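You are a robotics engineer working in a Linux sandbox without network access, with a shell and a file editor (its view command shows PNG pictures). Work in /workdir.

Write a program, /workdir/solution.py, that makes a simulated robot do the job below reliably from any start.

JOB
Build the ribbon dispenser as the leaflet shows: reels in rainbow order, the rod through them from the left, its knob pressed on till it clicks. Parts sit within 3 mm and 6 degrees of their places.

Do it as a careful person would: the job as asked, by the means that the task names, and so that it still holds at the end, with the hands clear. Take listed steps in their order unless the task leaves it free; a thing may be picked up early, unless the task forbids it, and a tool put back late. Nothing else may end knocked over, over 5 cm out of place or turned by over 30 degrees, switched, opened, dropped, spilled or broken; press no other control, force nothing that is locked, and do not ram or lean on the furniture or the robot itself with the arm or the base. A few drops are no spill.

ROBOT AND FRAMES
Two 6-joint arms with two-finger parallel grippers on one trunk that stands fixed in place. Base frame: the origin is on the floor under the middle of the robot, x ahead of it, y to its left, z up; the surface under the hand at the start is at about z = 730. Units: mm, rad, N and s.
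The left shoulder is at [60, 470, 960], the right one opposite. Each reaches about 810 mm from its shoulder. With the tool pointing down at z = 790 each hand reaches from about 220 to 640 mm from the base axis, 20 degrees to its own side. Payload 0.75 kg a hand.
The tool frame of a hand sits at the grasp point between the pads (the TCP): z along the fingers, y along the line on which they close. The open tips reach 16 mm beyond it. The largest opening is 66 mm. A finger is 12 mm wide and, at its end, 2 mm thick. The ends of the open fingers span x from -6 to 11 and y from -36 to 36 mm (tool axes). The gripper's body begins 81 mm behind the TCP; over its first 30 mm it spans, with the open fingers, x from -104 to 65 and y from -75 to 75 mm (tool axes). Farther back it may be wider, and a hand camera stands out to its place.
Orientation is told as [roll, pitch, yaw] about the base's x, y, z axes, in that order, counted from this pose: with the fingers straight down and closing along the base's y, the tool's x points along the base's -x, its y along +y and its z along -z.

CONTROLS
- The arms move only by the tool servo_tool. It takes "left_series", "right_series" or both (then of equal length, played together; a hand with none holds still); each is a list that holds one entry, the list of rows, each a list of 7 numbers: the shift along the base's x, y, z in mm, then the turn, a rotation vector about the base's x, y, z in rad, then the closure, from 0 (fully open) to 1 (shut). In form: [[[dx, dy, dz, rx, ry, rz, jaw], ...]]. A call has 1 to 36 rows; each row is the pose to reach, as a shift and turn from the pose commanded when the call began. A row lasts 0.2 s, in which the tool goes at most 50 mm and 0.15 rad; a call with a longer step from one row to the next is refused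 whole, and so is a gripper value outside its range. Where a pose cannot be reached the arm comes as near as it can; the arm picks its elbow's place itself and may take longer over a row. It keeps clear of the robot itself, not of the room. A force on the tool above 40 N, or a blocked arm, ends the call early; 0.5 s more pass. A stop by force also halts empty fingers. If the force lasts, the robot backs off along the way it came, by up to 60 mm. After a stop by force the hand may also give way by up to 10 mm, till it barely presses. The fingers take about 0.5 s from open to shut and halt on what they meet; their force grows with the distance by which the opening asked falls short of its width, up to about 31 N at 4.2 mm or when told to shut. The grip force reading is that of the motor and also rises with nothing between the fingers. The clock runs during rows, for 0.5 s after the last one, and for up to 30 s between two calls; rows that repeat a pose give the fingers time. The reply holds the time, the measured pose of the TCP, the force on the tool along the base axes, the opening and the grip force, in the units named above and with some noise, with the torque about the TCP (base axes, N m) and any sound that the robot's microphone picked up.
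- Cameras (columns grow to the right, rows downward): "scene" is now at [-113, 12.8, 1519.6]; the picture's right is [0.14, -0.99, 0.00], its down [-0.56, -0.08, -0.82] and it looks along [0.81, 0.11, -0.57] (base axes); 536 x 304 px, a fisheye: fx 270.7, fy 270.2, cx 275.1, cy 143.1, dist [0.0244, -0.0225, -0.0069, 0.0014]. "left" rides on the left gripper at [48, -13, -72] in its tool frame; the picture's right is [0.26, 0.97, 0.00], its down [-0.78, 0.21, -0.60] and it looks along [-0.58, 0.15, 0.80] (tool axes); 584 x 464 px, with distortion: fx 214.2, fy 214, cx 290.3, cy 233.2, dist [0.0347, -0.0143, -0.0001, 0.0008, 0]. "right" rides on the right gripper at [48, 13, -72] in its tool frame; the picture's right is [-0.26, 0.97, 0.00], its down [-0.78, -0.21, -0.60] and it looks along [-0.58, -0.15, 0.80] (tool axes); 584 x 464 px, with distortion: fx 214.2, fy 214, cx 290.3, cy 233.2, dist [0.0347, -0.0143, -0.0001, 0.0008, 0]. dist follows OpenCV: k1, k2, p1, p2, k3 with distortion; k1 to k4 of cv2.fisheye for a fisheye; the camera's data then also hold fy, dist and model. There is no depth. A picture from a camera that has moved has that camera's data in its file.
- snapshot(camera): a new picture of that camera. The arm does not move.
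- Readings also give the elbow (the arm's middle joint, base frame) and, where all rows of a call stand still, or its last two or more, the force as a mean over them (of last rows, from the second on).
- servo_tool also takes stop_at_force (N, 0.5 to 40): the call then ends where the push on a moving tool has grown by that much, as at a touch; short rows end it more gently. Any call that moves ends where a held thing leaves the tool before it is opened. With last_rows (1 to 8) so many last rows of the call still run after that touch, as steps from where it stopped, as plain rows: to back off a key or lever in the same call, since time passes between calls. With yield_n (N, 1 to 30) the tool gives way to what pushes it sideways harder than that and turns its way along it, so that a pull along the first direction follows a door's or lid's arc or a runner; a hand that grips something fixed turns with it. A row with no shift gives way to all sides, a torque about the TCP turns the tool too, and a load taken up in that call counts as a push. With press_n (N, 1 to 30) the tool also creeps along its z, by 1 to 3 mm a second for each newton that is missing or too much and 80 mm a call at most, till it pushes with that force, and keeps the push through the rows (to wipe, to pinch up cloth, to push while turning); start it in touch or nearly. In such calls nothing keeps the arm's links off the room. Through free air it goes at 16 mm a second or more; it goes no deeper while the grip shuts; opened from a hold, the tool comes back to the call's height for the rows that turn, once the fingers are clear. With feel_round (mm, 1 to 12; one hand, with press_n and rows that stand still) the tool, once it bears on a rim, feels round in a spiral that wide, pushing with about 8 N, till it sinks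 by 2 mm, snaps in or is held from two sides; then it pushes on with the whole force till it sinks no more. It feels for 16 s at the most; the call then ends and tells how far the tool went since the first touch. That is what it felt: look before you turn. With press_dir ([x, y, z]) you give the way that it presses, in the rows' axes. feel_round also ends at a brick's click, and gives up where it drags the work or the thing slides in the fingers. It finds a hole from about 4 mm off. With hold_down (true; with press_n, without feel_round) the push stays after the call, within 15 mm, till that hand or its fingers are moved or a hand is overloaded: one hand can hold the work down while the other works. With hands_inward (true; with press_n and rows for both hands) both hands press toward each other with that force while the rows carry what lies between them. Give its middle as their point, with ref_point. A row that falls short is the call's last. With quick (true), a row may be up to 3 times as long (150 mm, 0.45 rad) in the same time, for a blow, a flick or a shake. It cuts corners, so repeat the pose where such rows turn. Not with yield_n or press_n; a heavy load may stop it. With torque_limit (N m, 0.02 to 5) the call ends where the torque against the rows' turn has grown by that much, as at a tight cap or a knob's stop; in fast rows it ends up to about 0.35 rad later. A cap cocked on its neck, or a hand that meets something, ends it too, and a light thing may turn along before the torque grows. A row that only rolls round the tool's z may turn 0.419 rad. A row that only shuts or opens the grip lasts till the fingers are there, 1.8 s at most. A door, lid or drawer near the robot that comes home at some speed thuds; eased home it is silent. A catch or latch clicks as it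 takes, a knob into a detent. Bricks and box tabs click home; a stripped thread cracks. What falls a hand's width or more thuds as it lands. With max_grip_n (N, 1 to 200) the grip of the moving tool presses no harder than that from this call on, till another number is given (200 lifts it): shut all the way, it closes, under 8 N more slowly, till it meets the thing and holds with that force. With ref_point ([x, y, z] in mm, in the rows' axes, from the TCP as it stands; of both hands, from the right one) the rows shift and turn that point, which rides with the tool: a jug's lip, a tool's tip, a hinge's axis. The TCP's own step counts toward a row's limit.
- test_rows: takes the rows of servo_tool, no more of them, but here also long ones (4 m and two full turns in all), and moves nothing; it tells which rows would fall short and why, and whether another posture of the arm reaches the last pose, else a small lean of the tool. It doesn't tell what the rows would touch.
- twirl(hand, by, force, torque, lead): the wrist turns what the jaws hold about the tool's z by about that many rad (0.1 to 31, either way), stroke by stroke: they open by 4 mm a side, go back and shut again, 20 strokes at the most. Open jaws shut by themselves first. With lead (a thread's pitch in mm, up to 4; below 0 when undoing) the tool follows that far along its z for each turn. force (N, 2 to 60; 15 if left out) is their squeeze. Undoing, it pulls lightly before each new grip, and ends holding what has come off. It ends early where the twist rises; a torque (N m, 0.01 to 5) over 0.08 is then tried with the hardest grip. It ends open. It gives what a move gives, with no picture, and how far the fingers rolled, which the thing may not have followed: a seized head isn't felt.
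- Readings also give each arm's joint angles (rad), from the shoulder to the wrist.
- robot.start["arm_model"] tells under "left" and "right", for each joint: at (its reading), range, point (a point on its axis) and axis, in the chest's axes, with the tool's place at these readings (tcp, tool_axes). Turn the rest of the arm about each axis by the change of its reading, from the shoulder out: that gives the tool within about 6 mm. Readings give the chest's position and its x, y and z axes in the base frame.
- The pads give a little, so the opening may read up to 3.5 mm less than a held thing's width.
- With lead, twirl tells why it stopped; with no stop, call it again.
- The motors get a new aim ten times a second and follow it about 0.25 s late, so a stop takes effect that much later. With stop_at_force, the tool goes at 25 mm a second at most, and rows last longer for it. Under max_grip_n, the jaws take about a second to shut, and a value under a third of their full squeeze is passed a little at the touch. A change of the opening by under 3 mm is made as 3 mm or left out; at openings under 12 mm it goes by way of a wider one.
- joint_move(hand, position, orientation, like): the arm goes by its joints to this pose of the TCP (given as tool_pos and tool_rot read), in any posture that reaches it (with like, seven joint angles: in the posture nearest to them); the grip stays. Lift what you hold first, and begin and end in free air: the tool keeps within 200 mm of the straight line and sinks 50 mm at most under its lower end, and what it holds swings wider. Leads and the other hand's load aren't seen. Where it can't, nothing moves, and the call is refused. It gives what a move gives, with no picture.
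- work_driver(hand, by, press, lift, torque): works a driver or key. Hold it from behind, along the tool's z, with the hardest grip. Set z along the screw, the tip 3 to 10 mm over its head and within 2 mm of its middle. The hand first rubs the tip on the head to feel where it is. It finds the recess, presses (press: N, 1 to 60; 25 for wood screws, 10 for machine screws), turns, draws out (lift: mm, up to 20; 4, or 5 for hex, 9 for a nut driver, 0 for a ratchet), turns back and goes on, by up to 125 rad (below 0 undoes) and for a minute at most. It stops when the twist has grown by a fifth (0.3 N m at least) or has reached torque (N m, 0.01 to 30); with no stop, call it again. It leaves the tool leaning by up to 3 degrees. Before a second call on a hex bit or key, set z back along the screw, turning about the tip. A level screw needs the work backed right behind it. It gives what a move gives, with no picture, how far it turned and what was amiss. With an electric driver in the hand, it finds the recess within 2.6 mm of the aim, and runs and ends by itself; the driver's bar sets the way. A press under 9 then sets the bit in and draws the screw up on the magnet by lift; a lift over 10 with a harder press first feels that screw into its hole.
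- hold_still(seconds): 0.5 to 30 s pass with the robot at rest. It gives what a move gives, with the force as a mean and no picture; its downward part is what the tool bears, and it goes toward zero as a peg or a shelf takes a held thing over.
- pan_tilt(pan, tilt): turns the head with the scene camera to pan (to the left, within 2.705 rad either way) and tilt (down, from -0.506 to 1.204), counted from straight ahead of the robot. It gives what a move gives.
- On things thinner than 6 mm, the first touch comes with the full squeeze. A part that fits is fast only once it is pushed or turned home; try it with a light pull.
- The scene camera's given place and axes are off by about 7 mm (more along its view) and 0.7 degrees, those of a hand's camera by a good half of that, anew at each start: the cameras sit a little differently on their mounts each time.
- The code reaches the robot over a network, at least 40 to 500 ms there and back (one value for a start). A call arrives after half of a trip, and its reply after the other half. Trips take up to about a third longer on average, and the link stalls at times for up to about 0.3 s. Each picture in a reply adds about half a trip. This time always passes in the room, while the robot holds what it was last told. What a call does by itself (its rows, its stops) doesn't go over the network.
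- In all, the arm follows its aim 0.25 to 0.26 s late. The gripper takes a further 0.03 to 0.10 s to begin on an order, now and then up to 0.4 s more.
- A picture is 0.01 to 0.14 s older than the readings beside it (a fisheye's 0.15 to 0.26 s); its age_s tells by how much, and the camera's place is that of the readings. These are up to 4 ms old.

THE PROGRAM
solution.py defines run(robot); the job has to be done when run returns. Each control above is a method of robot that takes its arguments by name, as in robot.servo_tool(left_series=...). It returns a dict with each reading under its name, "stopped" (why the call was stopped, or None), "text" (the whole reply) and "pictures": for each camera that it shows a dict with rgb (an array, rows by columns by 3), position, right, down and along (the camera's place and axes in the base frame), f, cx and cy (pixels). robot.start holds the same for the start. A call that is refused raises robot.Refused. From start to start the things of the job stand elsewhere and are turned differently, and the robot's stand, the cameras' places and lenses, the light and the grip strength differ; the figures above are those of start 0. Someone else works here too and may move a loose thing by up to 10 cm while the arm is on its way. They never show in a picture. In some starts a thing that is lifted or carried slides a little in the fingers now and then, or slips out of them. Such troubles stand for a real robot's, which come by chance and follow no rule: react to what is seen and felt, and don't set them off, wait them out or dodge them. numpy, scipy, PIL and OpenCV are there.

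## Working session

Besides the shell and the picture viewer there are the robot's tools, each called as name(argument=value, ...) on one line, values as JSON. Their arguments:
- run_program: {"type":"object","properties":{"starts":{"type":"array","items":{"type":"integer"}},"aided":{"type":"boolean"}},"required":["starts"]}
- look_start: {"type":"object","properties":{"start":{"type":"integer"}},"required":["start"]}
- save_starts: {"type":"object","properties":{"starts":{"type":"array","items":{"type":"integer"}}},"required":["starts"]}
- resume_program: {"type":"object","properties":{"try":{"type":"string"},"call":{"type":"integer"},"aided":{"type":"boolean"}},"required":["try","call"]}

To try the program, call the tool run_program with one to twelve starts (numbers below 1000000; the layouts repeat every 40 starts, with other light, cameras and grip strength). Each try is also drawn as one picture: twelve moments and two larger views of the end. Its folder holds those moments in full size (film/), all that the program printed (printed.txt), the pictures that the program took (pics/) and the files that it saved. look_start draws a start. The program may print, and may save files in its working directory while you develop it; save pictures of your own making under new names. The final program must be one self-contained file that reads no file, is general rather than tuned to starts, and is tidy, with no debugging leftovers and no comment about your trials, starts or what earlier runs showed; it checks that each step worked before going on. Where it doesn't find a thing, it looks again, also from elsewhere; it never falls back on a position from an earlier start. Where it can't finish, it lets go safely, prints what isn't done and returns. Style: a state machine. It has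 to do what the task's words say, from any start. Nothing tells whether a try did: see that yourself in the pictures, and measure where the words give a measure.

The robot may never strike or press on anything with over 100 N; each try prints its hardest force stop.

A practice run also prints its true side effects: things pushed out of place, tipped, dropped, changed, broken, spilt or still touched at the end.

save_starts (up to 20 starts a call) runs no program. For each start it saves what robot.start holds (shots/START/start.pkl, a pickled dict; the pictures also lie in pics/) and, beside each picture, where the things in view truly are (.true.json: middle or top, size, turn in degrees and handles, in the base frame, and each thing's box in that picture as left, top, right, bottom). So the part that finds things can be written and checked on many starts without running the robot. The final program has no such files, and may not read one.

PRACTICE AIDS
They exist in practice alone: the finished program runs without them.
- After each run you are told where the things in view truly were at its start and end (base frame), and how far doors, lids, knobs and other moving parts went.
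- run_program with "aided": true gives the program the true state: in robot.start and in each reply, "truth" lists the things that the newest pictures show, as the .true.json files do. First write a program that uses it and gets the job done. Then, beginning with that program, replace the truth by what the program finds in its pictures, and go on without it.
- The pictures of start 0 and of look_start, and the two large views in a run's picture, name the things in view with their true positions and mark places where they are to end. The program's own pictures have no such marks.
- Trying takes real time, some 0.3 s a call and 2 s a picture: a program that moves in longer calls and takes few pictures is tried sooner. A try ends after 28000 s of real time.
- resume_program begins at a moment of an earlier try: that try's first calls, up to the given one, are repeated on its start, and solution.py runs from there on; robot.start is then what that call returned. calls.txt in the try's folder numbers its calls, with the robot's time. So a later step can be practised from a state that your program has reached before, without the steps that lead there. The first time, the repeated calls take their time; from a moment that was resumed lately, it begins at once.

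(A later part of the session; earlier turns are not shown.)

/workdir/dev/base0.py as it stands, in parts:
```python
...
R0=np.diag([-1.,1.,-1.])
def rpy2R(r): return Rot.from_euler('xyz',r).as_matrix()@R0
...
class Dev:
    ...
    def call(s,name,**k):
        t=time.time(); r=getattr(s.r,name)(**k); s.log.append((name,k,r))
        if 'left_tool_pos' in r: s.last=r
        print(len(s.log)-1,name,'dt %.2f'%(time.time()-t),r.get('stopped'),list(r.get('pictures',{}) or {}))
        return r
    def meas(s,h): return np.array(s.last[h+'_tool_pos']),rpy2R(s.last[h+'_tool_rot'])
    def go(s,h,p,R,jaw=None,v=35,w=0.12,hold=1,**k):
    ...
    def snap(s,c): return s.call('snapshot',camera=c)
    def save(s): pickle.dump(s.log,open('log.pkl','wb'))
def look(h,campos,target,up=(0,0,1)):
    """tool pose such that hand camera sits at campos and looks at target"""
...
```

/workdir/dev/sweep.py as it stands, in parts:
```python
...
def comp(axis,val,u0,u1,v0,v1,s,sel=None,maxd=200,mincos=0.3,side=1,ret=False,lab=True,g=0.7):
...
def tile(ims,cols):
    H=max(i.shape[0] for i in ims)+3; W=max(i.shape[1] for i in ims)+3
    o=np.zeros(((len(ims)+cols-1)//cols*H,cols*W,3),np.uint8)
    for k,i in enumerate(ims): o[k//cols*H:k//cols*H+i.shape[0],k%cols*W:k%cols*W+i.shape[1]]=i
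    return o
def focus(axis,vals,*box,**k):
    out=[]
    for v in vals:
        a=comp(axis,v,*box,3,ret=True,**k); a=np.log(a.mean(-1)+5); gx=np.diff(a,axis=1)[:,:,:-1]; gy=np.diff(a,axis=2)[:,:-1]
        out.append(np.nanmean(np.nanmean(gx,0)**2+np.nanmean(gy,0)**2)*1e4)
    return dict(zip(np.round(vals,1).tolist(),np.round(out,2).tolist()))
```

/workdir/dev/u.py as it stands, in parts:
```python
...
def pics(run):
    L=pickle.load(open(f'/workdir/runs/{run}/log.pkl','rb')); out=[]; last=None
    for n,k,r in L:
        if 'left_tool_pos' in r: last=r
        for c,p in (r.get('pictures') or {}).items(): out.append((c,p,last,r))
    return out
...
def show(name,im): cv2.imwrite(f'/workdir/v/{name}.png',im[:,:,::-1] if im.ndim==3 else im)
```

View /workdir/v/a.png

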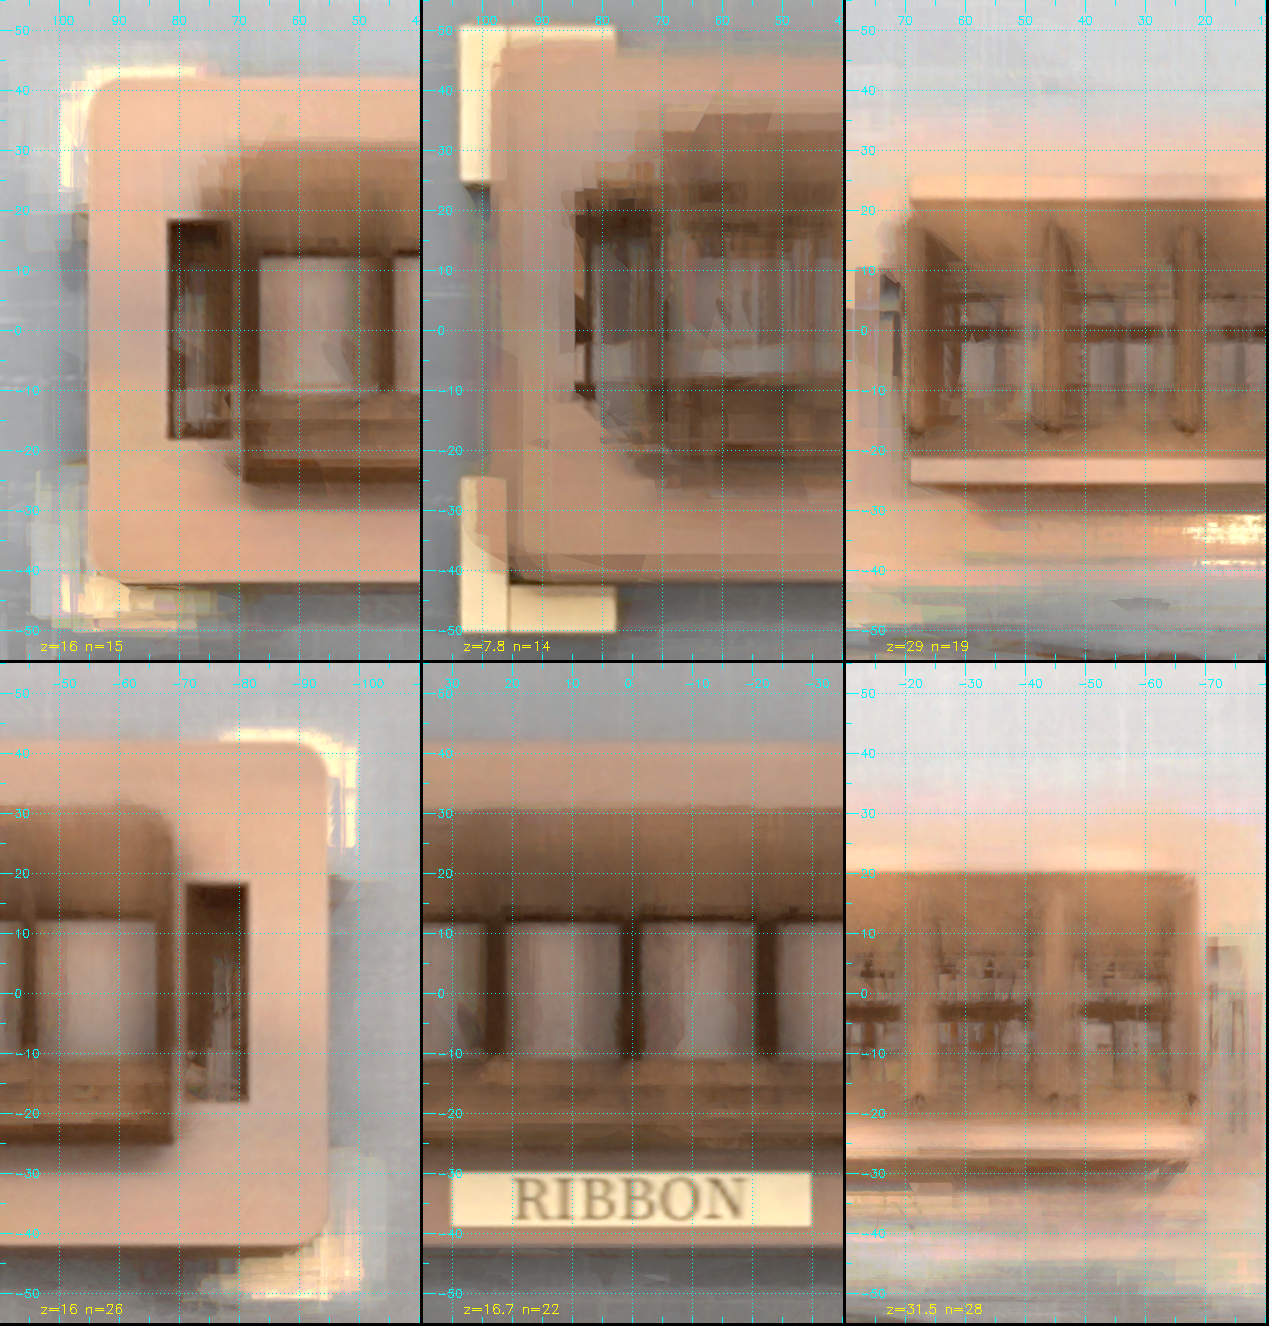

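```bash
cd /workdir/dev; cat > t3.py <<'EOF'
from sweep import *
ims=[comp('y',225,40,110,-5,90,6,side=-1,maxd=300,mincos=0.5),comp('y',235,40,110,-5,90,6,side=1,maxd=300,mincos=0.2),comp('y',305,40,110,-5,90,6,side=-1,maxd=300,mincos=0.1),
comp('y',-171,-60,10,-5,90,6,side=1,maxd=200,mincos=0.4),comp('y',69,-35,35,-5,90,6,side=1,maxd=200,mincos=0.4),comp('y',-69,-35,35,-5,90,6,side=-1,maxd=200,mincos=0.4)]
show('a',tile(ims,3))
EOF
python3 t3.py
```

```text
(no output)
```

View /workdir/v/a.png

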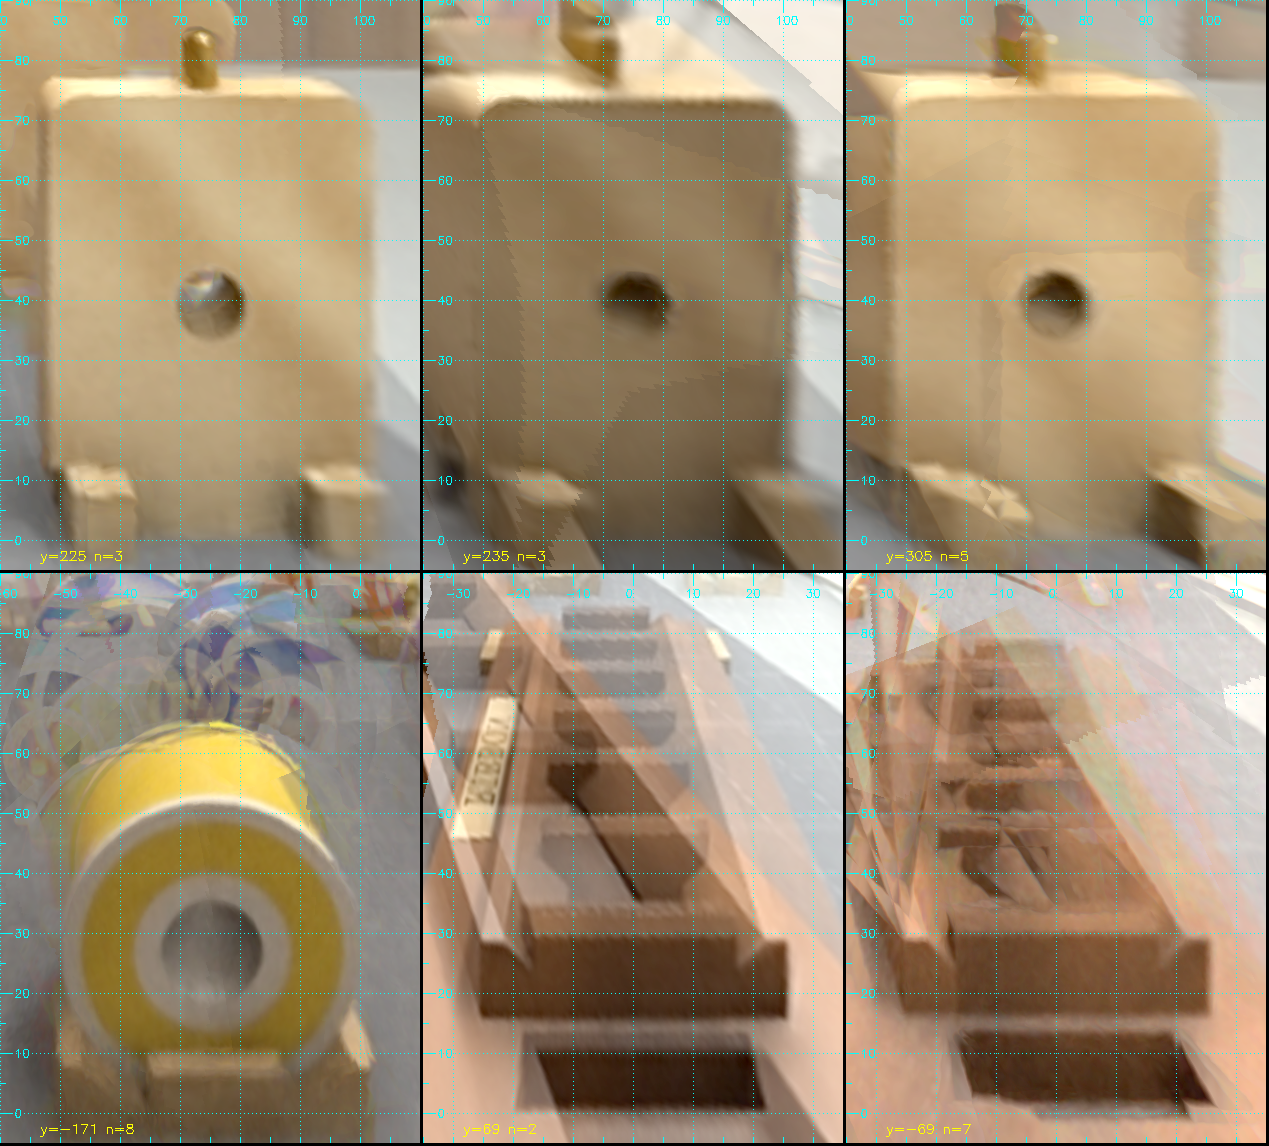

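```bash
cd /workdir/dev; cat > t3.py <<'EOF'
from sweep import *
k=dict(maxd=170)
print('rodblock',focus('z',np.arange(10,24,1),190,215,-112,-80,**k))
print('rail',focus('z',np.arange(7,12,.5),-85,-55,-100,-75,**k))
print('knobbar',focus('z',np.arange(1,8,.5),-255,-225,-145,-113,**k))
print('cheekblk',focus('z',np.arange(6,15,1),215,245,45,65,maxd=200))
ims=[comp('z',15,160,230,-120,-70,6,mincos=.6,**k),comp('z',15,300,370,-120,-70,6,mincos=.6,**k),comp('z',10,-95,-25,-115,-65,6,**k),
comp('z',11,-275,-205,-155,-105,6,mincos=.7,**k),comp('y',-230.5,-165,-95,-10,40,6,side=1,mincos=.4,**k),comp('y',-249.5,-165,-95,-10,40,6,side=-1,mincos=.4,**k),
comp('x',-96,300,370,-10,40,6,side=-1,mincos=.5,**k),comp('x',-96,160,230,-10,40,6,side=-1,mincos=.5,**k),comp('x',-129,-275,-205,-10,40,6,side=-1,mincos=.5,**k),
comp('z',10,195,265,42,108,6,mincos=.5,maxd=220),comp('z',12,-215,-145,-58,8,6,mincos=.7,**k),comp('z',10,45,115,-108,-42,6,**k)]
show('a',tile(ims,3))
EOF
python3 t3.py
```

```text
rodblock {10: 26.149999618530273, 11: 27.5, 12: 30.040000915527344, 13: 35.04999923706055, 14: 40.88999938964844, 15: 54.400001525878906, 16: 85.8499984741211, 17: 108.12000274658203, 18: 91.58999633789062, 19: 66.86000061035156, 20: 44.810001373291016, 21: 32.540000915527344, 22: 27.020000457763672, 23: 24.360000610351562}
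rail {7.0: 30.670000076293945, 7.5: 34.77000045776367, 8.0: 41.349998474121094, 8.5: 51.709999084472656, 9.0: 68.2699966430664, 9.5: 85.81999969482422, 10.0: 94.22000122070312, 10.5: 81.80000305175781, 11.0: 59.189998626708984, 11.5: 42.540000915527344}
knobbar {1.0: 18.6200008392334, 1.5: 22.739999771118164, 2.0: 28.760000228881836, 2.5: 33.970001220703125, 3.0: 34.66999816894531, 3.5: 31.1200008392334, 4.0: 26.90999984741211, 4.5: 24.450000762939453, 5.0: 21.989999771118164, 5.5: 19.84000015258789, 6.0: 17.920000076293945, 6.5: 16.290000915527344, 7.0: 15.25, 7.5: 15.149999618530273}
cheekblk {6: 71.11000061035156, 7: 63.36000061035156, 8: 64.18000030517578, 9: 64.36000061035156, 10: 66.16000366210938, 11: 67.37999725341797, 12: 66.61000061035156, 13: 61.630001068115234, 14: 58.27000045776367}Traceback (most recent call last):
  File "/workdir/dev/t3.py", line 9, in <module>
    comp('x',-96,300,370,-10,40,6,side=-1,mincos=.5,**k),comp('x',-96,160,230,-10,40,6,side=-1,mincos=.5,**k),comp('x',-129,-275,-205,-10,40,6,side=-1,mincos=.5,**k),
    ~~~~^^^^^^^^^^^^^^^^^^^^^^^^^^^^^^^^^^^^^^^^^^^^^^^^
  File "/workdir/dev/sweep.py", line 28, in comp
    big=round(u)%10==0; m[:12 if big else 6,k]=(0,255,255); m[-6:,k]=(0,255,255)
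                        ~^^^^^^^^^^^^^^^^^^^^^
TypeError: 'numpy.uint8' object does not support item assignment
```

View /workdir/v/a.png

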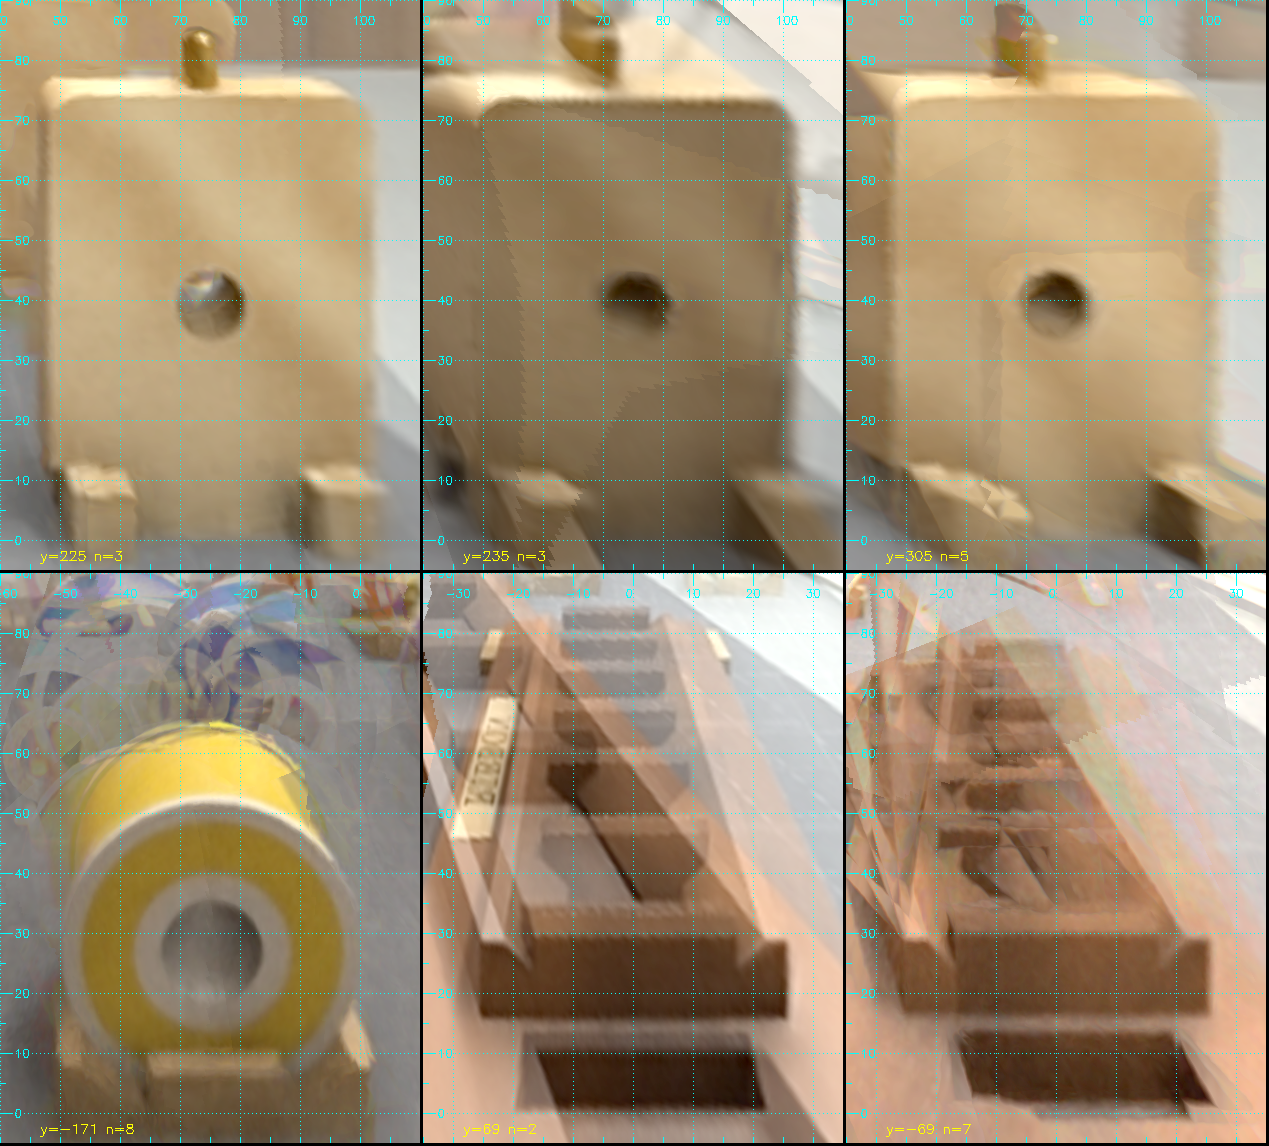

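```bash
cd /workdir/dev; cat > t3.py <<'EOF'
from sweep import *
k=dict(maxd=200)
ims=[comp('z',17,160,230,-120,-70,6,mincos=.6,**k),comp('z',17,300,370,-120,-70,6,mincos=.6,**k),comp('z',10,-95,-25,-115,-65,6,**k),
comp('z',11,-275,-205,-155,-105,6,mincos=.7,**k),comp('y',-230.5,-165,-95,-10,40,6,side=1,mincos=.4,**k),comp('y',-249.5,-165,-95,-10,40,6,side=-1,mincos=.4,**k),
comp('x',-96,300,370,-10,40,6,side=-1,mincos=.3,**k),comp('x',-96,160,230,-10,40,6,side=-1,mincos=.3,**k),comp('x',-129,-275,-205,-10,40,6,side=-1,mincos=.3,**k),
comp('z',10,195,265,42,108,6,mincos=.5,maxd=220),comp('z',12,-215,-145,-58,8,6,mincos=.7,**k),comp('z',10,45,115,-108,-42,6,**k)]
show('a',tile(ims,3))
EOF
python3 t3.py
```

```text
(no output)
```

View /workdir/v/a.png

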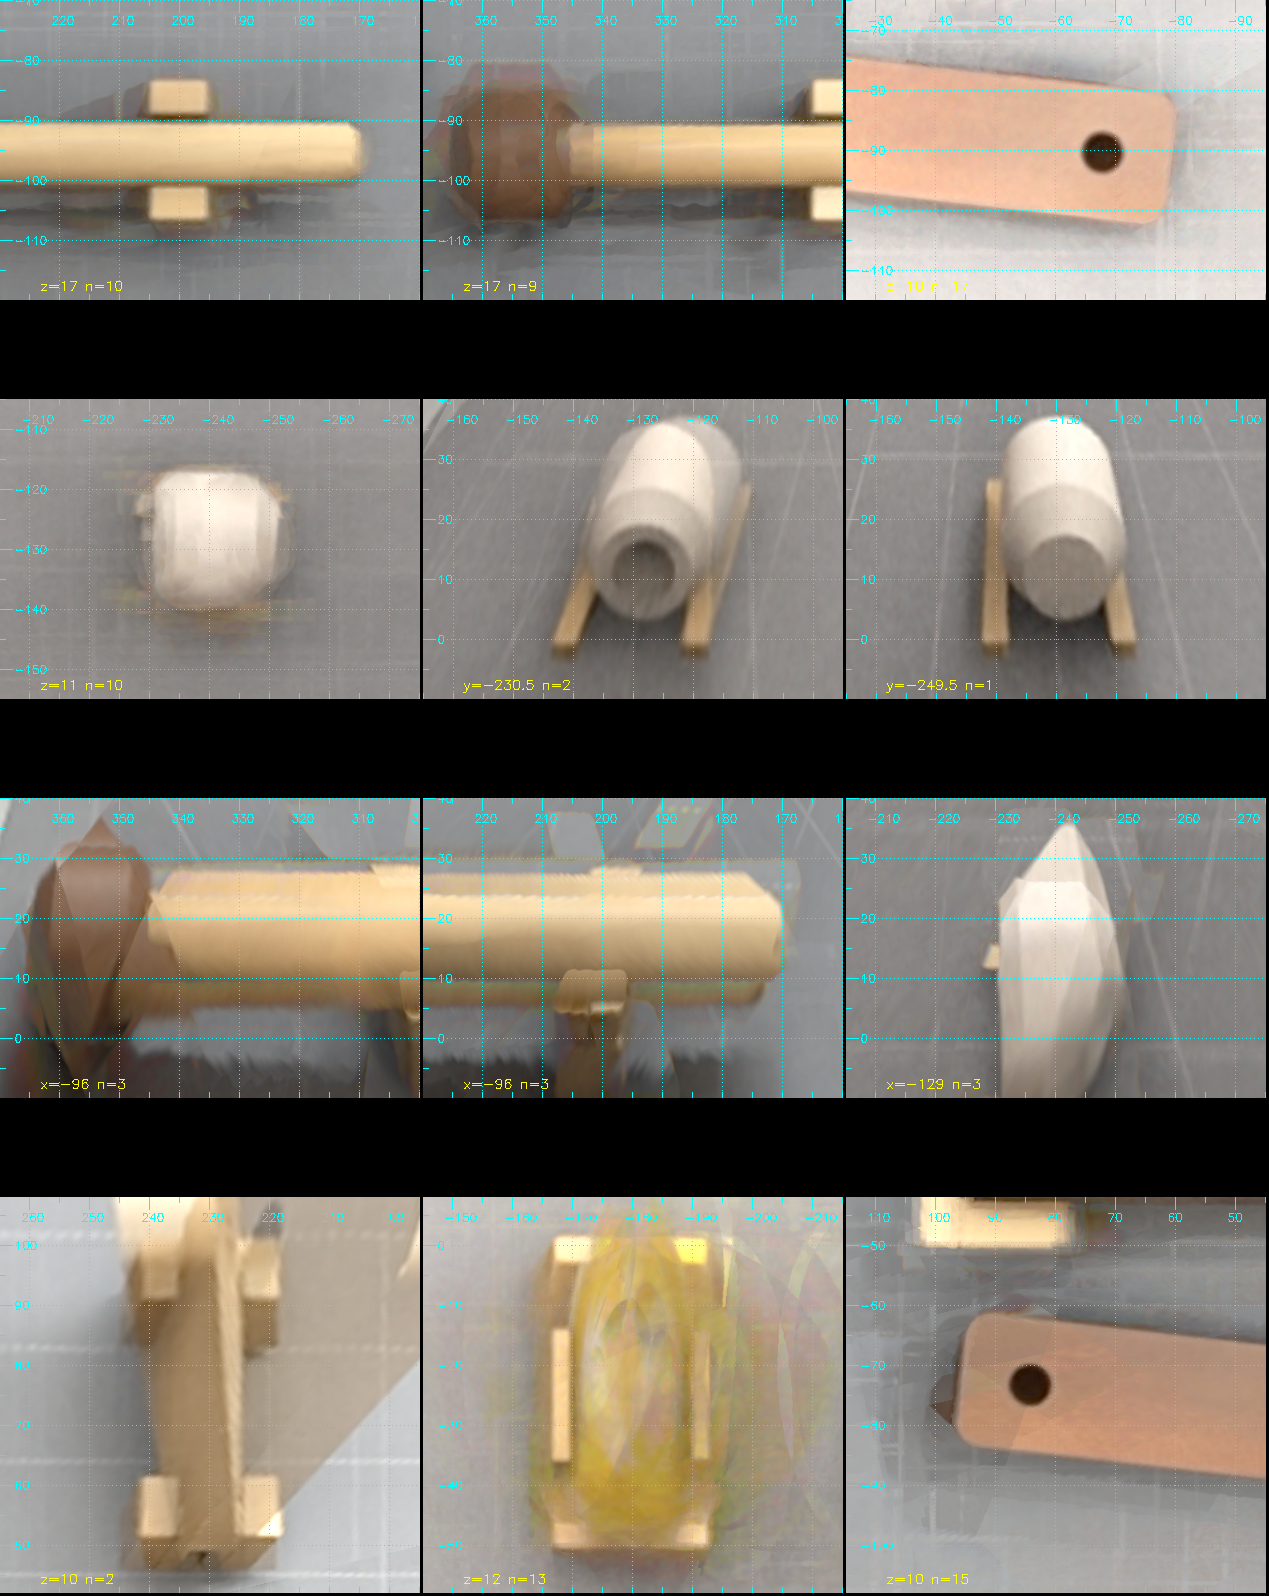

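```bash
cd /workdir/dev; cat > ex3.py <<'EOF'
def run(robot):
    d=Dev(robot)
    try:
        for h,y in(('left',250),('right',-250)):
            d.go(h,np.array([400,y,930.]),rpy2R((0,-0.9,0)))
            for j in(0,0.25,0.5,0.75,1,0):
                d.go(h,d.cmd[h][0],d.cmd[h][1],jaw=j,hold=3); d.snap(h)
        # the right camera looks at the left hand
        d.go('left',np.array([380,110,900.]),R0)
        p,R=look('right',np.array([380,-75,935.]),[380,-75+100,935+12])
        d.go('right',p-[0,60,0],R); d.go('right',p,R)
        for yaw in(0,0.8,1.57,2.3,0,-0.8,-1.57):
            d.go('left',np.array([380,70,900.]),rpy2R((0,0,yaw))); d.snap('right'); d.snap('left'); d.snap('scene')
        d.go('right',p-[0,160,0],R); d.go('right',np.array([400,-250,900.]),R0); 
        d.go('left',np.array([450,130,850.]),rpy2R((0,-0.5,0)))
        p=d.cmd['left'][0].copy(); R=d.cmd['left'][1]
        for ax in range(3):
            for s in [2,4,6,8,10,8,6,4,2,0,-2,-4,-6,-8,-4,0]:
                d.go('left',p+np.eye(3)[ax]*s,R,hold=0)
        d.call('hold_still',seconds=2); print(d.meas('left')[0]-p)
    finally: d.save()
EOF
cat base0.py kin0.py ex3.py > ../solution.py; cat > t4.py <<'EOF'
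from u import *
ims=[]
for s in range(0,24):
    st=pickle.load(open(f'/workdir/shots/{s}/start.pkl','rb'))
    p=st['pictures']['left']; ims.append(p['rgb'][::-1,::-1][170:320,190:420]); 
    if s<6: print(p['f'],p['fy'],p['cx'],p['cy'],p['dist'],st['pictures']['right']['f'],st['pictures']['scene']['f'], rpy2R(st['left_tool_rot']).T@(p['position']-st['left_tool_pos']))
show('b',np.vstack([np.hstack(ims[i:i+6]) for i in range(0,24,6)]))
EOF
python3 t4.py
```

```text
214.2 214.0 290.3 233.2 [ 0.03 -0.01 -0.    0.    0.  ] 214.2 270.7 [ 47.91 -12.84 -72.04]
214.2 214.0 290.3 233.2 [ 0.03 -0.01 -0.    0.    0.  ] 214.2 270.7 [ 48.18 -13.08 -72.39]
214.2 214.0 290.3 233.2 [ 0.03 -0.01 -0.    0.    0.  ] 214.2 270.7 [ 47.95 -12.98 -72.44]
214.2 214.0 290.3 233.2 [ 0.03 -0.01 -0.    0.    0.  ] 214.2 270.7 [ 48.08 -12.97 -72.22]
214.2 214.0 290.3 233.2 [ 0.03 -0.01 -0.    0.    0.  ] 214.2 270.7 [ 48.23 -13.13 -72.26]
214.2 214.0 290.3 233.2 [ 0.03 -0.01 -0.    0.    0.  ] 214.2 270.7 [ 48.11 -13.18 -72.03]
```

run_program(starts=[23])

```text
start 23: the program ran to its end; ended at 117 s after 109 calls; force stops 0; side effects: none; picture: runs/006_start23/film.png
truly, at the start (base frame, mm): end cheek middle [475.0, 310.0, 777.0], turned -90.0 degrees; end cheek middle [475.0, 230.0, 777.0], turned -90.0 degrees; red satin reel middle [475.0, -240.0, 763.0], turned 8.0 degrees; orange satin reel middle [375.0, -300.0, 763.0], turned 10.0 degrees; yellow satin reel middle [375.0, -180.0, 763.0], turned 14.0 degrees; green satin reel middle [475.0, -180.0, 763.0], turned 10.0 degrees; blue satin reel middle [375.0, -240.0, 763.0], turned 12.0 degrees; purple satin reel middle [475.0, -300.0, 763.0], turned 7.0 degrees; reel rod middle [304.0, 267.0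, 753.0], turned 0.0 degrees; tie rail middle [318.0, 8.0, 741.0], turned -96.0 degrees; rod knob middle [271.0, -240.0, 747.0], turned 180.0 degrees; dispenser base middle [400.0, 0.0, 752.0], turned -90.0 degrees; ribbon project board middle [370.0, 20.0, 741.0], turned -90.0 degrees; folded yellow t-shirt middle [405.0, -505.0, 761.0], turned -89.0 degrees; folded yellow t-shirt middle [415.0, -501.0, 740.0], turned -91.0 degrees; dispenser leaflet middle [717.0, 53.0, 863.0], turned -91.0 degrees
truly, at the end (base frame, mm): end cheek middle [475.0, 310.0, 777.0], turned -90.0 degrees; end cheek middle [475.0, 230.0, 777.0], turned -90.0 degrees; red satin reel middle [475.0, -240.0, 763.0], turned 8.0 degrees; orange satin reel middle [375.0, -300.0, 763.0], turned 10.0 degrees; yellow satin reel middle [375.0, -180.0, 763.0], turned 14.0 degrees; green satin reel middle [475.0, -180.0, 763.0], turned 10.0 degrees; blue satin reel middle [375.0, -240.0, 763.0], turned 12.0 degrees; purple satin reel middle [475.0, -300.0, 763.0], turned 7.0 degrees; reel rod middle [304.0, 267.0, 753.0], turned 0.0 degrees; tie rail middle [318.0, 8.0, 741.0], turned -96.0 degrees; rod knob middle [271.0, -240.0, 747.0], turned 180.0 degrees; dispenser base middle [400.0, 0.0, 752.0], turned -90.0 degrees; ribbon project board middle [370.0, 20.0, 741.0], turned -90.0 degrees; folded yellow t-shirt middle [405.0, -505.0, 761.0], turned -89.0 degrees; dispenser leaflet middle [717.0, 53.0, 863.0], turned -91.0 degrees; folded yellow t-shirt middle [415.0, -501.0, 740.0], turned -91.0 degrees
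ool dt 0.47 None []
    left cmd [450. 130. 856.] err [-1.3  2.1 -9.6] [ 4.5  0.7 -7.4] F [1.7, -1.1, -2.0] q [0.855, 0.52, 0.0, 1.644, -0.567, 0.73, 1.086] w 65.5
96 servo_tool dt 0.45 None []
    left cmd [450. 130. 858.] err [ -1.7   2.2 -11.9] [ 4.7  0.9 -7.6] F [2.0, -1.2, -2.8] q [0.855, 0.52, 0.0, 1.644, -0.564, 0.733, 1.08] w 65.5
97 servo_tool dt 0.46 None []
    left cmd [450. 130. 860.] err [ -1.9   2.7 -12. ] [ 4.7  0.9 -7.6] F [1.9, -2.4, -2.5] q [0.855, 0.517, 0.0, 1.644, -0.562, 0.737, 1.079] w 65.5
98 servo_tool dt 0.47 None []
    left cmd [450. 130. 858.] err [ -2.    2.7 -10. ] [ 4.7  0.9 -7.6] F [1.8, -1.4, -3.3] q [0.855, 0.517, 0.0, 1.644, -0.562, 0.737, 1.079] w 65.5
99 servo_tool dt 0.65 None []
    left cmd [450. 130. 856.] err [-2.   2.7 -8. ] [ 4.7  0.9 -7.6] F [2.6, -2.4, -1.6] q [0.855, 0.517, 0.0, 1.644, -0.562, 0.737, 1.077] w 65.5
100 servo_tool dt 0.45 None []
    left cmd [450. 130. 854.] err [-1.6  2.6 -5.9] [ 4.6  0.7 -7.6] F [1.0, -1.7, -0.7] q [0.855, 0.517, 0.0, 1.644, -0.562, 0.735, 1.079] w 65.5
101 servo_tool dt 0.46 None []
    left cmd [450. 130. 852.] err [-1.3  2.1 -3.8] [ 4.4  0.6 -7.5] F [2.3, -1.8, -0.5] q [0.855, 0.517, 0.0, 1.644, -0.565, 0.731, 1.084] w 65.5
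102 servo_tool dt 0.49 None []
    left cmd [450. 130. 850.] err [-0.4  0.9 -1.3] [ 4.1  0.3 -7.5] F [1.3, -1.6, 0.5] q [0.855, 0.517, 0.0, 1.644, -0.571, 0.726, 1.087] w 65.5
103 servo_tool dt 0.51 None []
    left cmd [450. 130. 848.] err [-0.6  1.2  0.1] [ 4.   0.2 -7.5] F [1.3, -1.7, 0.8] q [0.855, 0.517, 0.0, 1.648, -0.574, 0.721, 1.093] w 65.5
104 servo_tool dt 0.49 None []
    left cmd [450. 130. 846.] err [-0.1  0.8  2.3] [ 3.9  0.  -7.5] F [-0.1, -1.0, 1.4] q [0.855, 0.517, 0.0, 1.648, -0.578, 0.717, 1.096] w 65.5
105 servo_tool dt 0.67 None []
    left cmd [450. 130. 844.] err [0.8 0.1 4.8] [ 3.7 -0.2 -7.6] F [-0.2, -1.0, 1.2] q [0.855, 0.517, 0.0, 1.648, -0.579, 0.714, 1.1] w 65.5
106 servo_tool dt 0.46 None []
    left cmd [450. 130. 842.] err [0.9 0.4 5.7] [ 3.6 -0.2 -7.5] F [0.6, -0.5, 1.3] q [0.855, 0.517, 0.0, 1.651, -0.585, 0.709, 1.105] w 65.5
107 servo_tool dt 0.45 None []
    left cmd [450. 130. 846.] err [0.7 0.4 1.6] [ 3.7 -0.3 -7.6] F [0.2, -1.3, 0.3] q [0.855, 0.517, 0.0, 1.651, -0.583, 0.709, 1.101] w 65.5
108 servo_tool dt 0.45 None []
    left cmd [450. 130. 850.] err [-0.6  1.7 -3.2] [ 4.1  0.2 -7.6] F [0.2, 0.3, -0.4] q [0.855, 0.518, 0.0, 1.651, -0.576, 0.717, 1.094] w 65.5
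109 hold_still dt 1.14 None []
[-0.6  1.7 -3.2]
```

View /workdir/v/b.png

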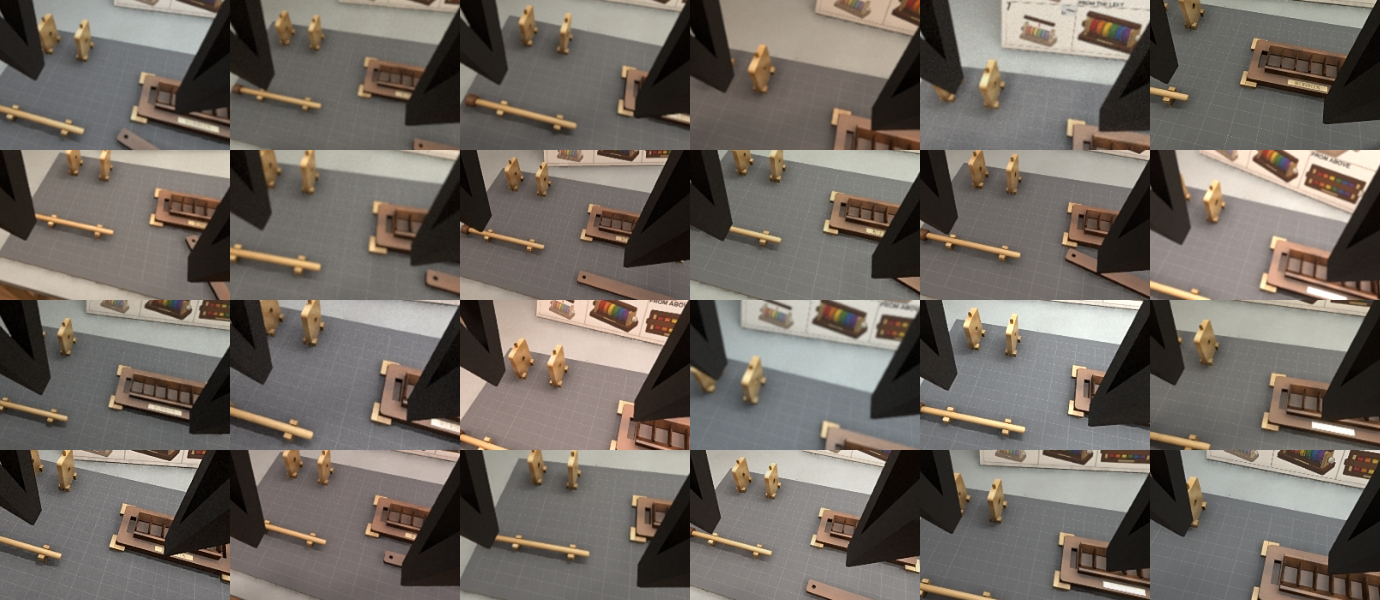

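```bash
cd /workdir; grep -n -A1 "servo_tool" runs/006_start23/printed.txt | grep -v "^--" | paste - - | sed -n '15,50p' | cut -c1-220 | sed 's/servo_tool dt ....//'; python3 - <<'EOF'
import pickle
L=pickle.load(open('/workdir/runs/006_start23/log.pkl','rb'))
for i,(n,k,r) in enumerate(L):
    ex=[l for l in r['text'].split('\n') if not l.startswith(('t:','left_','right_','chest','head','taken')) and 'joints allow' not in l]
    if ex: print(i,ex,[x for x in r if not x.startswith(('left_','right_','chest','head'))])
EOF
P=runs/006_start23/pics; F=($(ls $P/*right.png | tail -n 7)); python3 - <<EOF
import cv2,numpy as np
fs="${F[@]}".split()
ims=[(255*(cv2.imread(f)[::-1,::-1]/255.)**0.5).astype(np.uint8) for f in fs][:6]
cv2.imwrite('v/a.png',cv2.resize(np.vstack([np.hstack(ims[:3]),np.hstack(ims[3:])]),None,fx=.8,fy=.8,interpolation=cv2.INTER_AREA))
EOF
```

```text
41:27  None []	42-    left cmd [380. 110. 900.] err [-4.2  1.3  1.8] [-0.4 -0.2 -0.1] F [-2.5, 3.4, -0.3] q [0.848, 0.483, 0.0, 1.414, 0.002, 1.236, 0.845] w 65.5
43:28  None []	44-    right cmd [380.1 -47.8 942.1] err [   7.9 -109.2   -6.5] [  1.1   8.8 -52. ] F [-3.7, -2.8, 0.3] q [0.771, 0.051, 0.0, 2.314, -3.056, 0.229, 2.978] w 66.0
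45:29  None []	46-    right cmd [380.1  12.2 942.1] err [   5.2 -109.7   -7.9] [  1.2   8.8 -51.9] F [-2.5, -3.5, 0.9] q [0.908, 0.166, 0.0, 2.155, -2.491, 0.222, 2.492] w 66.0
47:30  None []	48-    left cmd [380.  70. 900.] err [-1.2  2.8  0.2] [-0.4 -0.2 -0.2] F [-3.9, 5.4, -0.3] q [0.894, 0.595, 0.0, 1.229, 0.002, 1.311, 0.888] w 65.5
52:34  None []	53-    left cmd [380.  70. 900.] err [-0.5  2.3  0.7] [ 0.7 -0.7  0.1] F [-4.2, 3.5, -1.0] q [0.901, 0.604, 0.0, 1.211, -0.016, 1.328, 1.705] w 65.5
57:38  None []	58-    left cmd [380.  70. 900.] err [-0.3  2.4  0.4] [ 1.5 -0.4 -0.2] F [-1.7, 2.0, 0.2] q [0.902, 0.614, 0.0, 1.194, -0.023, 1.349, 2.473] w 65.5
62:42  None []	63-    left cmd [380.  70. 900.] err [0.  2.6 0.7] [ 1.9  0.6 -8.4] F [-4.5, 4.9, -1.3] q [0.899, 0.627, 0.0, 1.171, -0.014, 1.375, 3.054] w 65.5
67:46  None []	68-    left cmd [380.  70. 900.] err [ 0.   1.7 -7.2] [ 0.8  0.6 -7.9] F [-0.1, 0.4, -1.7] q [0.895, 0.627, 0.0, 1.199, -0.002, 1.333, 0.757] w 65.5
72:50  None []	73-    left cmd [380.  70. 900.] err [ 0.   3.1 -7.3] [ 0.6  1.2 -7.8] F [0.0, 0.1, 0.1] q [0.888, 0.627, 0.0, 1.199, 0.009, 1.339, -0.049] w 65.5
77:54  None []	78-    left cmd [380.  70. 900.] err [-1.   3.5 -3.7] [ 0.8  1.8 -8. ] F [-2.9, 3.3, -1.6] q [0.888, 0.627, 0.0, 1.187, 0.014, 1.36, -0.824] w 65.5
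82:58  None []	83-    right cmd [ 380.1 -147.8  942.1] err [  8.2 -13.1 -12.1] [  0.6   8.7 -52.3] F [2.4, 2.7, -1.9] q [0.766, 0.058, 0.0, 2.325, -3.037, 0.239, 2.957] w 66.0
84:59  None []	85-    right cmd [ 400. -250.  900.] err [  6.2 -14.9  -4.9] [-41.    9.  -32.3] F [-4.8, -3.5, -0.4] q [0.661, 0.705, 0.0, 1.223, -0.272, 1.885, 1.258] w 66.0
86:60  None []	87-    left cmd [450. 130. 850.] err [3.3 1.6 5.7] [ 3.4 -0.3 -7.2] F [1.1, -1.1, 0.9] q [0.848, 0.504, 0.0, 1.642, -0.569, 0.723, 1.086] w 65.5
88:61  None []	89-    left cmd [452. 130. 850.] err [1.1 2.1 4.3] [ 3.5 -0.1 -7.3] F [0.0, -0.4, 0.6] q [0.848, 0.506, 0.0, 1.642, -0.569, 0.724, 1.087] w 65.5
90:62  None []	91-    left cmd [454. 130. 850.] err [-1.3  2.2  2.9] [ 3.8 -0.  -7.5] F [-2.6, 3.5, 0.8] q [0.848, 0.51, 0.0, 1.642, -0.569, 0.724, 1.082] w 65.5
92:63  None []	93-    left cmd [456. 130. 850.] err [-1.8  4.   0.6] [ 4.1  0.2 -7.5] F [-3.0, 3.2, 0.5] q [0.843, 0.515, 0.0, 1.641, -0.567, 0.724, 1.075] w 65.5
94:64  None []	95-    left cmd [458. 130. 850.] err [-2.   3.   0.5] [ 4.   0.1 -7.5] F [-3.3, 3.2, 0.1] q [0.841, 0.52, 0.0, 1.632, -0.564, 0.724, 1.07] w 65.5
96:65  None []	97-    left cmd [460. 130. 850.] err [-2.   3.2 -0.1] [ 4.   0.1 -7.5] F [-3.0, 3.7, 0.1] q [0.838, 0.524, 0.0, 1.627, -0.562, 0.724, 1.065] w 65.5
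98:66  None []	99-    left cmd [458. 130. 850.] err [0.2 3.  0.2] [ 4.   0.1 -7.4] F [-2.0, 0.9, 1.0] q [0.838, 0.524, 0.0, 1.627, -0.562, 0.724, 1.065] w 65.5
100:67  None []	101-    left cmd [456. 130. 850.] err [2.1 2.9 0.3] [ 3.8  0.1 -7.2] F [1.3, -1.9, 1.1] q [0.838, 0.524, 0.0, 1.627, -0.564, 0.724, 1.072] w 65.5
102:68  None []	103-    left cmd [454. 130. 850.] err [ 1.6  2.  -0.6] [ 3.9  0.1 -7.3] F [2.2, -1.6, 0.3] q [0.843, 0.524, 0.0, 1.63, -0.565, 0.724, 1.077] w 65.5
104:69  None []	105-    left cmd [452. 130. 850.] err [ 0.8  3.2 -3.5] [ 4.2  0.4 -7.2] F [1.7, -2.6, -1.0] q [0.848, 0.524, 0.0, 1.641, -0.569, 0.724, 1.086] w 65.5
106:70  None []	107-    left cmd [450. 130. 850.] err [ 1.3  4.2 -4.9] [ 4.3  0.6 -7.2] F [2.5, -3.3, -1.2] q [0.848, 0.524, 0.0, 1.644, -0.571, 0.723, 1.089] w 65.5
108:71  None []	109-    left cmd [448. 130. 850.] err [ 0.2  4.2 -7.1] [ 4.6  0.8 -7.2] F [3.7, -3.6, -1.7] q [0.853, 0.524, 0.0, 1.653, -0.574, 0.723, 1.096] w 65.5
110:72  None []	111-    left cmd [446. 130. 850.] err [-0.8  5.1 -8.9] [ 4.8  1.  -7.3] F [3.8, -4.4, -1.7] q [0.857, 0.522, 0.0, 1.662, -0.578, 0.723, 1.103] w 65.5
112:73  None []	113-    left cmd [444. 130. 850.] err [ 0.8  5.3 -8.4] [ 4.8  0.9 -7.2] F [3.7, -4.5, -1.5] q [0.859, 0.52, 0.0, 1.665, -0.578, 0.723, 1.103] w 65.5
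114:74  None []	115-    left cmd [442. 130. 850.] err [ 0.1  4.3 -9.2] [ 4.8  0.9 -7.2] F [3.9, -3.7, -1.5] q [0.864, 0.518, 0.0, 1.67, -0.583, 0.723, 1.115] w 65.5
116:75  None []	117-    left cmd [446. 130. 850.] err [-3.5  4.5 -9.1] [ 4.8  0.8 -7.4] F [2.4, -3.0, -1.5] q [0.862, 0.518, 0.0, 1.67, -0.583, 0.721, 1.112] w 65.5
118:76  None []	119-    left cmd [450. 130. 850.] err [-4.5  5.5 -7.7] [ 4.8  0.8 -7.5] F [-2.3, 0.8, -0.9] q [0.857, 0.518, 0.0, 1.663, -0.578, 0.721, 1.098] w 65.5
120:77  None []	121-    left cmd [450. 132. 850.] err [-3.6  4.2 -7.8] [ 4.8  0.8 -7.5] F [-0.1, -0.2, -0.7] q [0.853, 0.518, 0.0, 1.663, -0.578, 0.721, 1.096] w 65.5
122:78  None []	123-    left cmd [450. 134. 850.] err [-2.3  2.9 -7.8] [ 4.7  0.7 -7.5] F [2.5, -3.3, -0.8] q [0.852, 0.518, 0.0, 1.663, -0.578, 0.717, 1.096] w 65.5
124:79  None []	125-    left cmd [450. 136. 850.] err [-1.   2.3 -8.1] [ 4.6  0.8 -7.3] F [3.2, -4.4, -1.6] q [0.846, 0.518, 0.0, 1.665, -0.578, 0.714, 1.094] w 65.5
126:80  None []	127-    left cmd [450. 138. 850.] err [-1.2  2.6 -8.5] [ 4.6  0.9 -7.3] F [3.8, -3.7, -2.0] q [0.843, 0.515, 0.0, 1.674, -0.578, 0.709, 1.093] w 65.5
128:81  None []	129-    left cmd [450. 140. 850.] err [-0.9  2.3 -8.5] [ 4.5  0.9 -7.3] F [4.3, -5.4, -1.7] q [0.84, 0.511, 0.0, 1.679, -0.578, 0.705, 1.091] w 65.5
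130:82  None []	131-    left cmd [450. 138. 850.] err [-0.9  4.3 -8.5] [ 4.5  0.9 -7.3] F [2.5, -1.7, -1.8] q [0.84, 0.511, 0.0, 1.679, -0.578, 0.705, 1.091] w 65.5
132:83  None []	133-    left cmd [450. 136. 850.] err [-0.9  6.3 -8.5] [ 4.5  0.9 -7.3] F [0.8, 1.1, -2.7] q [0.84, 0.511, 0.0, 1.679, -0.578, 0.705, 1.091] w 65.5
28 ['right hand out of reach, approached as far as the arm can: row 8 (row 8: joint 4 at its end (1 is at the shoulder); short by 11.0 mm and 0.122 rad)'] ['stopped', 'text', 't', 'right hand out of reach, approached as far as the arm can', "right joints allow a turn about the tool's z of", 'pictures']
42 ['left hand out of reach, approached as far as the arm can: row 7 (row 7: joint 6 at its end (1 is at the shoulder); short by 2.0 mm and 0.14 rad)'] ['stopped', 'text', 't', 'left hand out of reach, approached as far as the arm can', "left joints allow a turn about the tool's z of", 'pictures']
58 ['right hand out of reach, approached as far as the arm can: row 3 (row 3: joint 4 at its end (1 is at the shoulder); short by 27.0 mm and 0.0 rad)'] ['stopped', 'text', 't', 'right hand out of reach, approached as far as the arm can', "right joints allow a turn about the tool's z of", 'pictures']
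```

View /workdir/v/a.png

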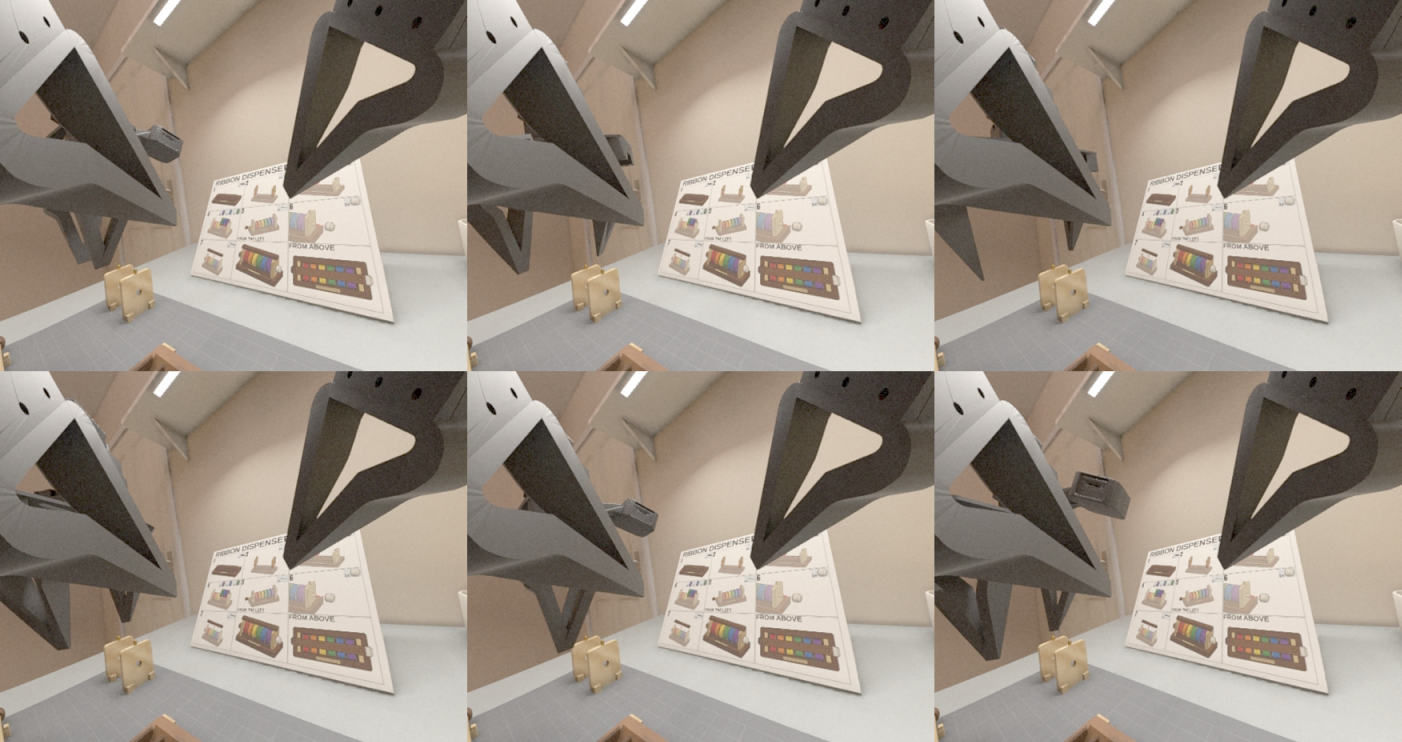

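```bash
cd /workdir/dev; cat > t4.py <<'EOF'
from u import *
P=pics('006_start23')
for i,(c,p,last,_) in enumerate(P): print(i,c,last[c+'_gripper_width'] if c!='scene' else '',end='; ')
def g(i): return cv2.resize((255*(P[i][1]['rgb'][::-1,::-1][:340]/255.)**0.45).astype(np.uint8),None,fx=1.25,fy=1.25,interpolation=cv2.INTER_CUBIC)
show('a',np.vstack([np.hstack([g(3),g(9)]),np.hstack([g(5),g(11)]),np.hstack([g(7),g(13)])]))
EOF
python3 t4.py
```

```text
0 scene ; 1 right 66.0; 2 left 66.0; 3 left 66.0; 4 left 50.0; 5 left 33.0; 6 left 17.0; 7 left 0.0; 8 left 65.5; 9 right 66.0; 10 right 50.0; 11 right 33.0; 12 right 17.0; 13 right 0.0; 14 right 66.0; 15 right 66.0; 16 left 65.5; 17 scene ; 18 right 66.0; 19 left 65.5; 20 scene ; 21 right 66.0; 22 left 65.5; 23 scene ; 24 right 66.0; 25 left 65.5; 26 scene ; 27 right 66.0; 28 left 65.5; 29 scene ; 30 right 66.0; 31 left 65.5; 32 scene ; 33 right 66.0; 34 left 65.5; 35 scene ; 
```

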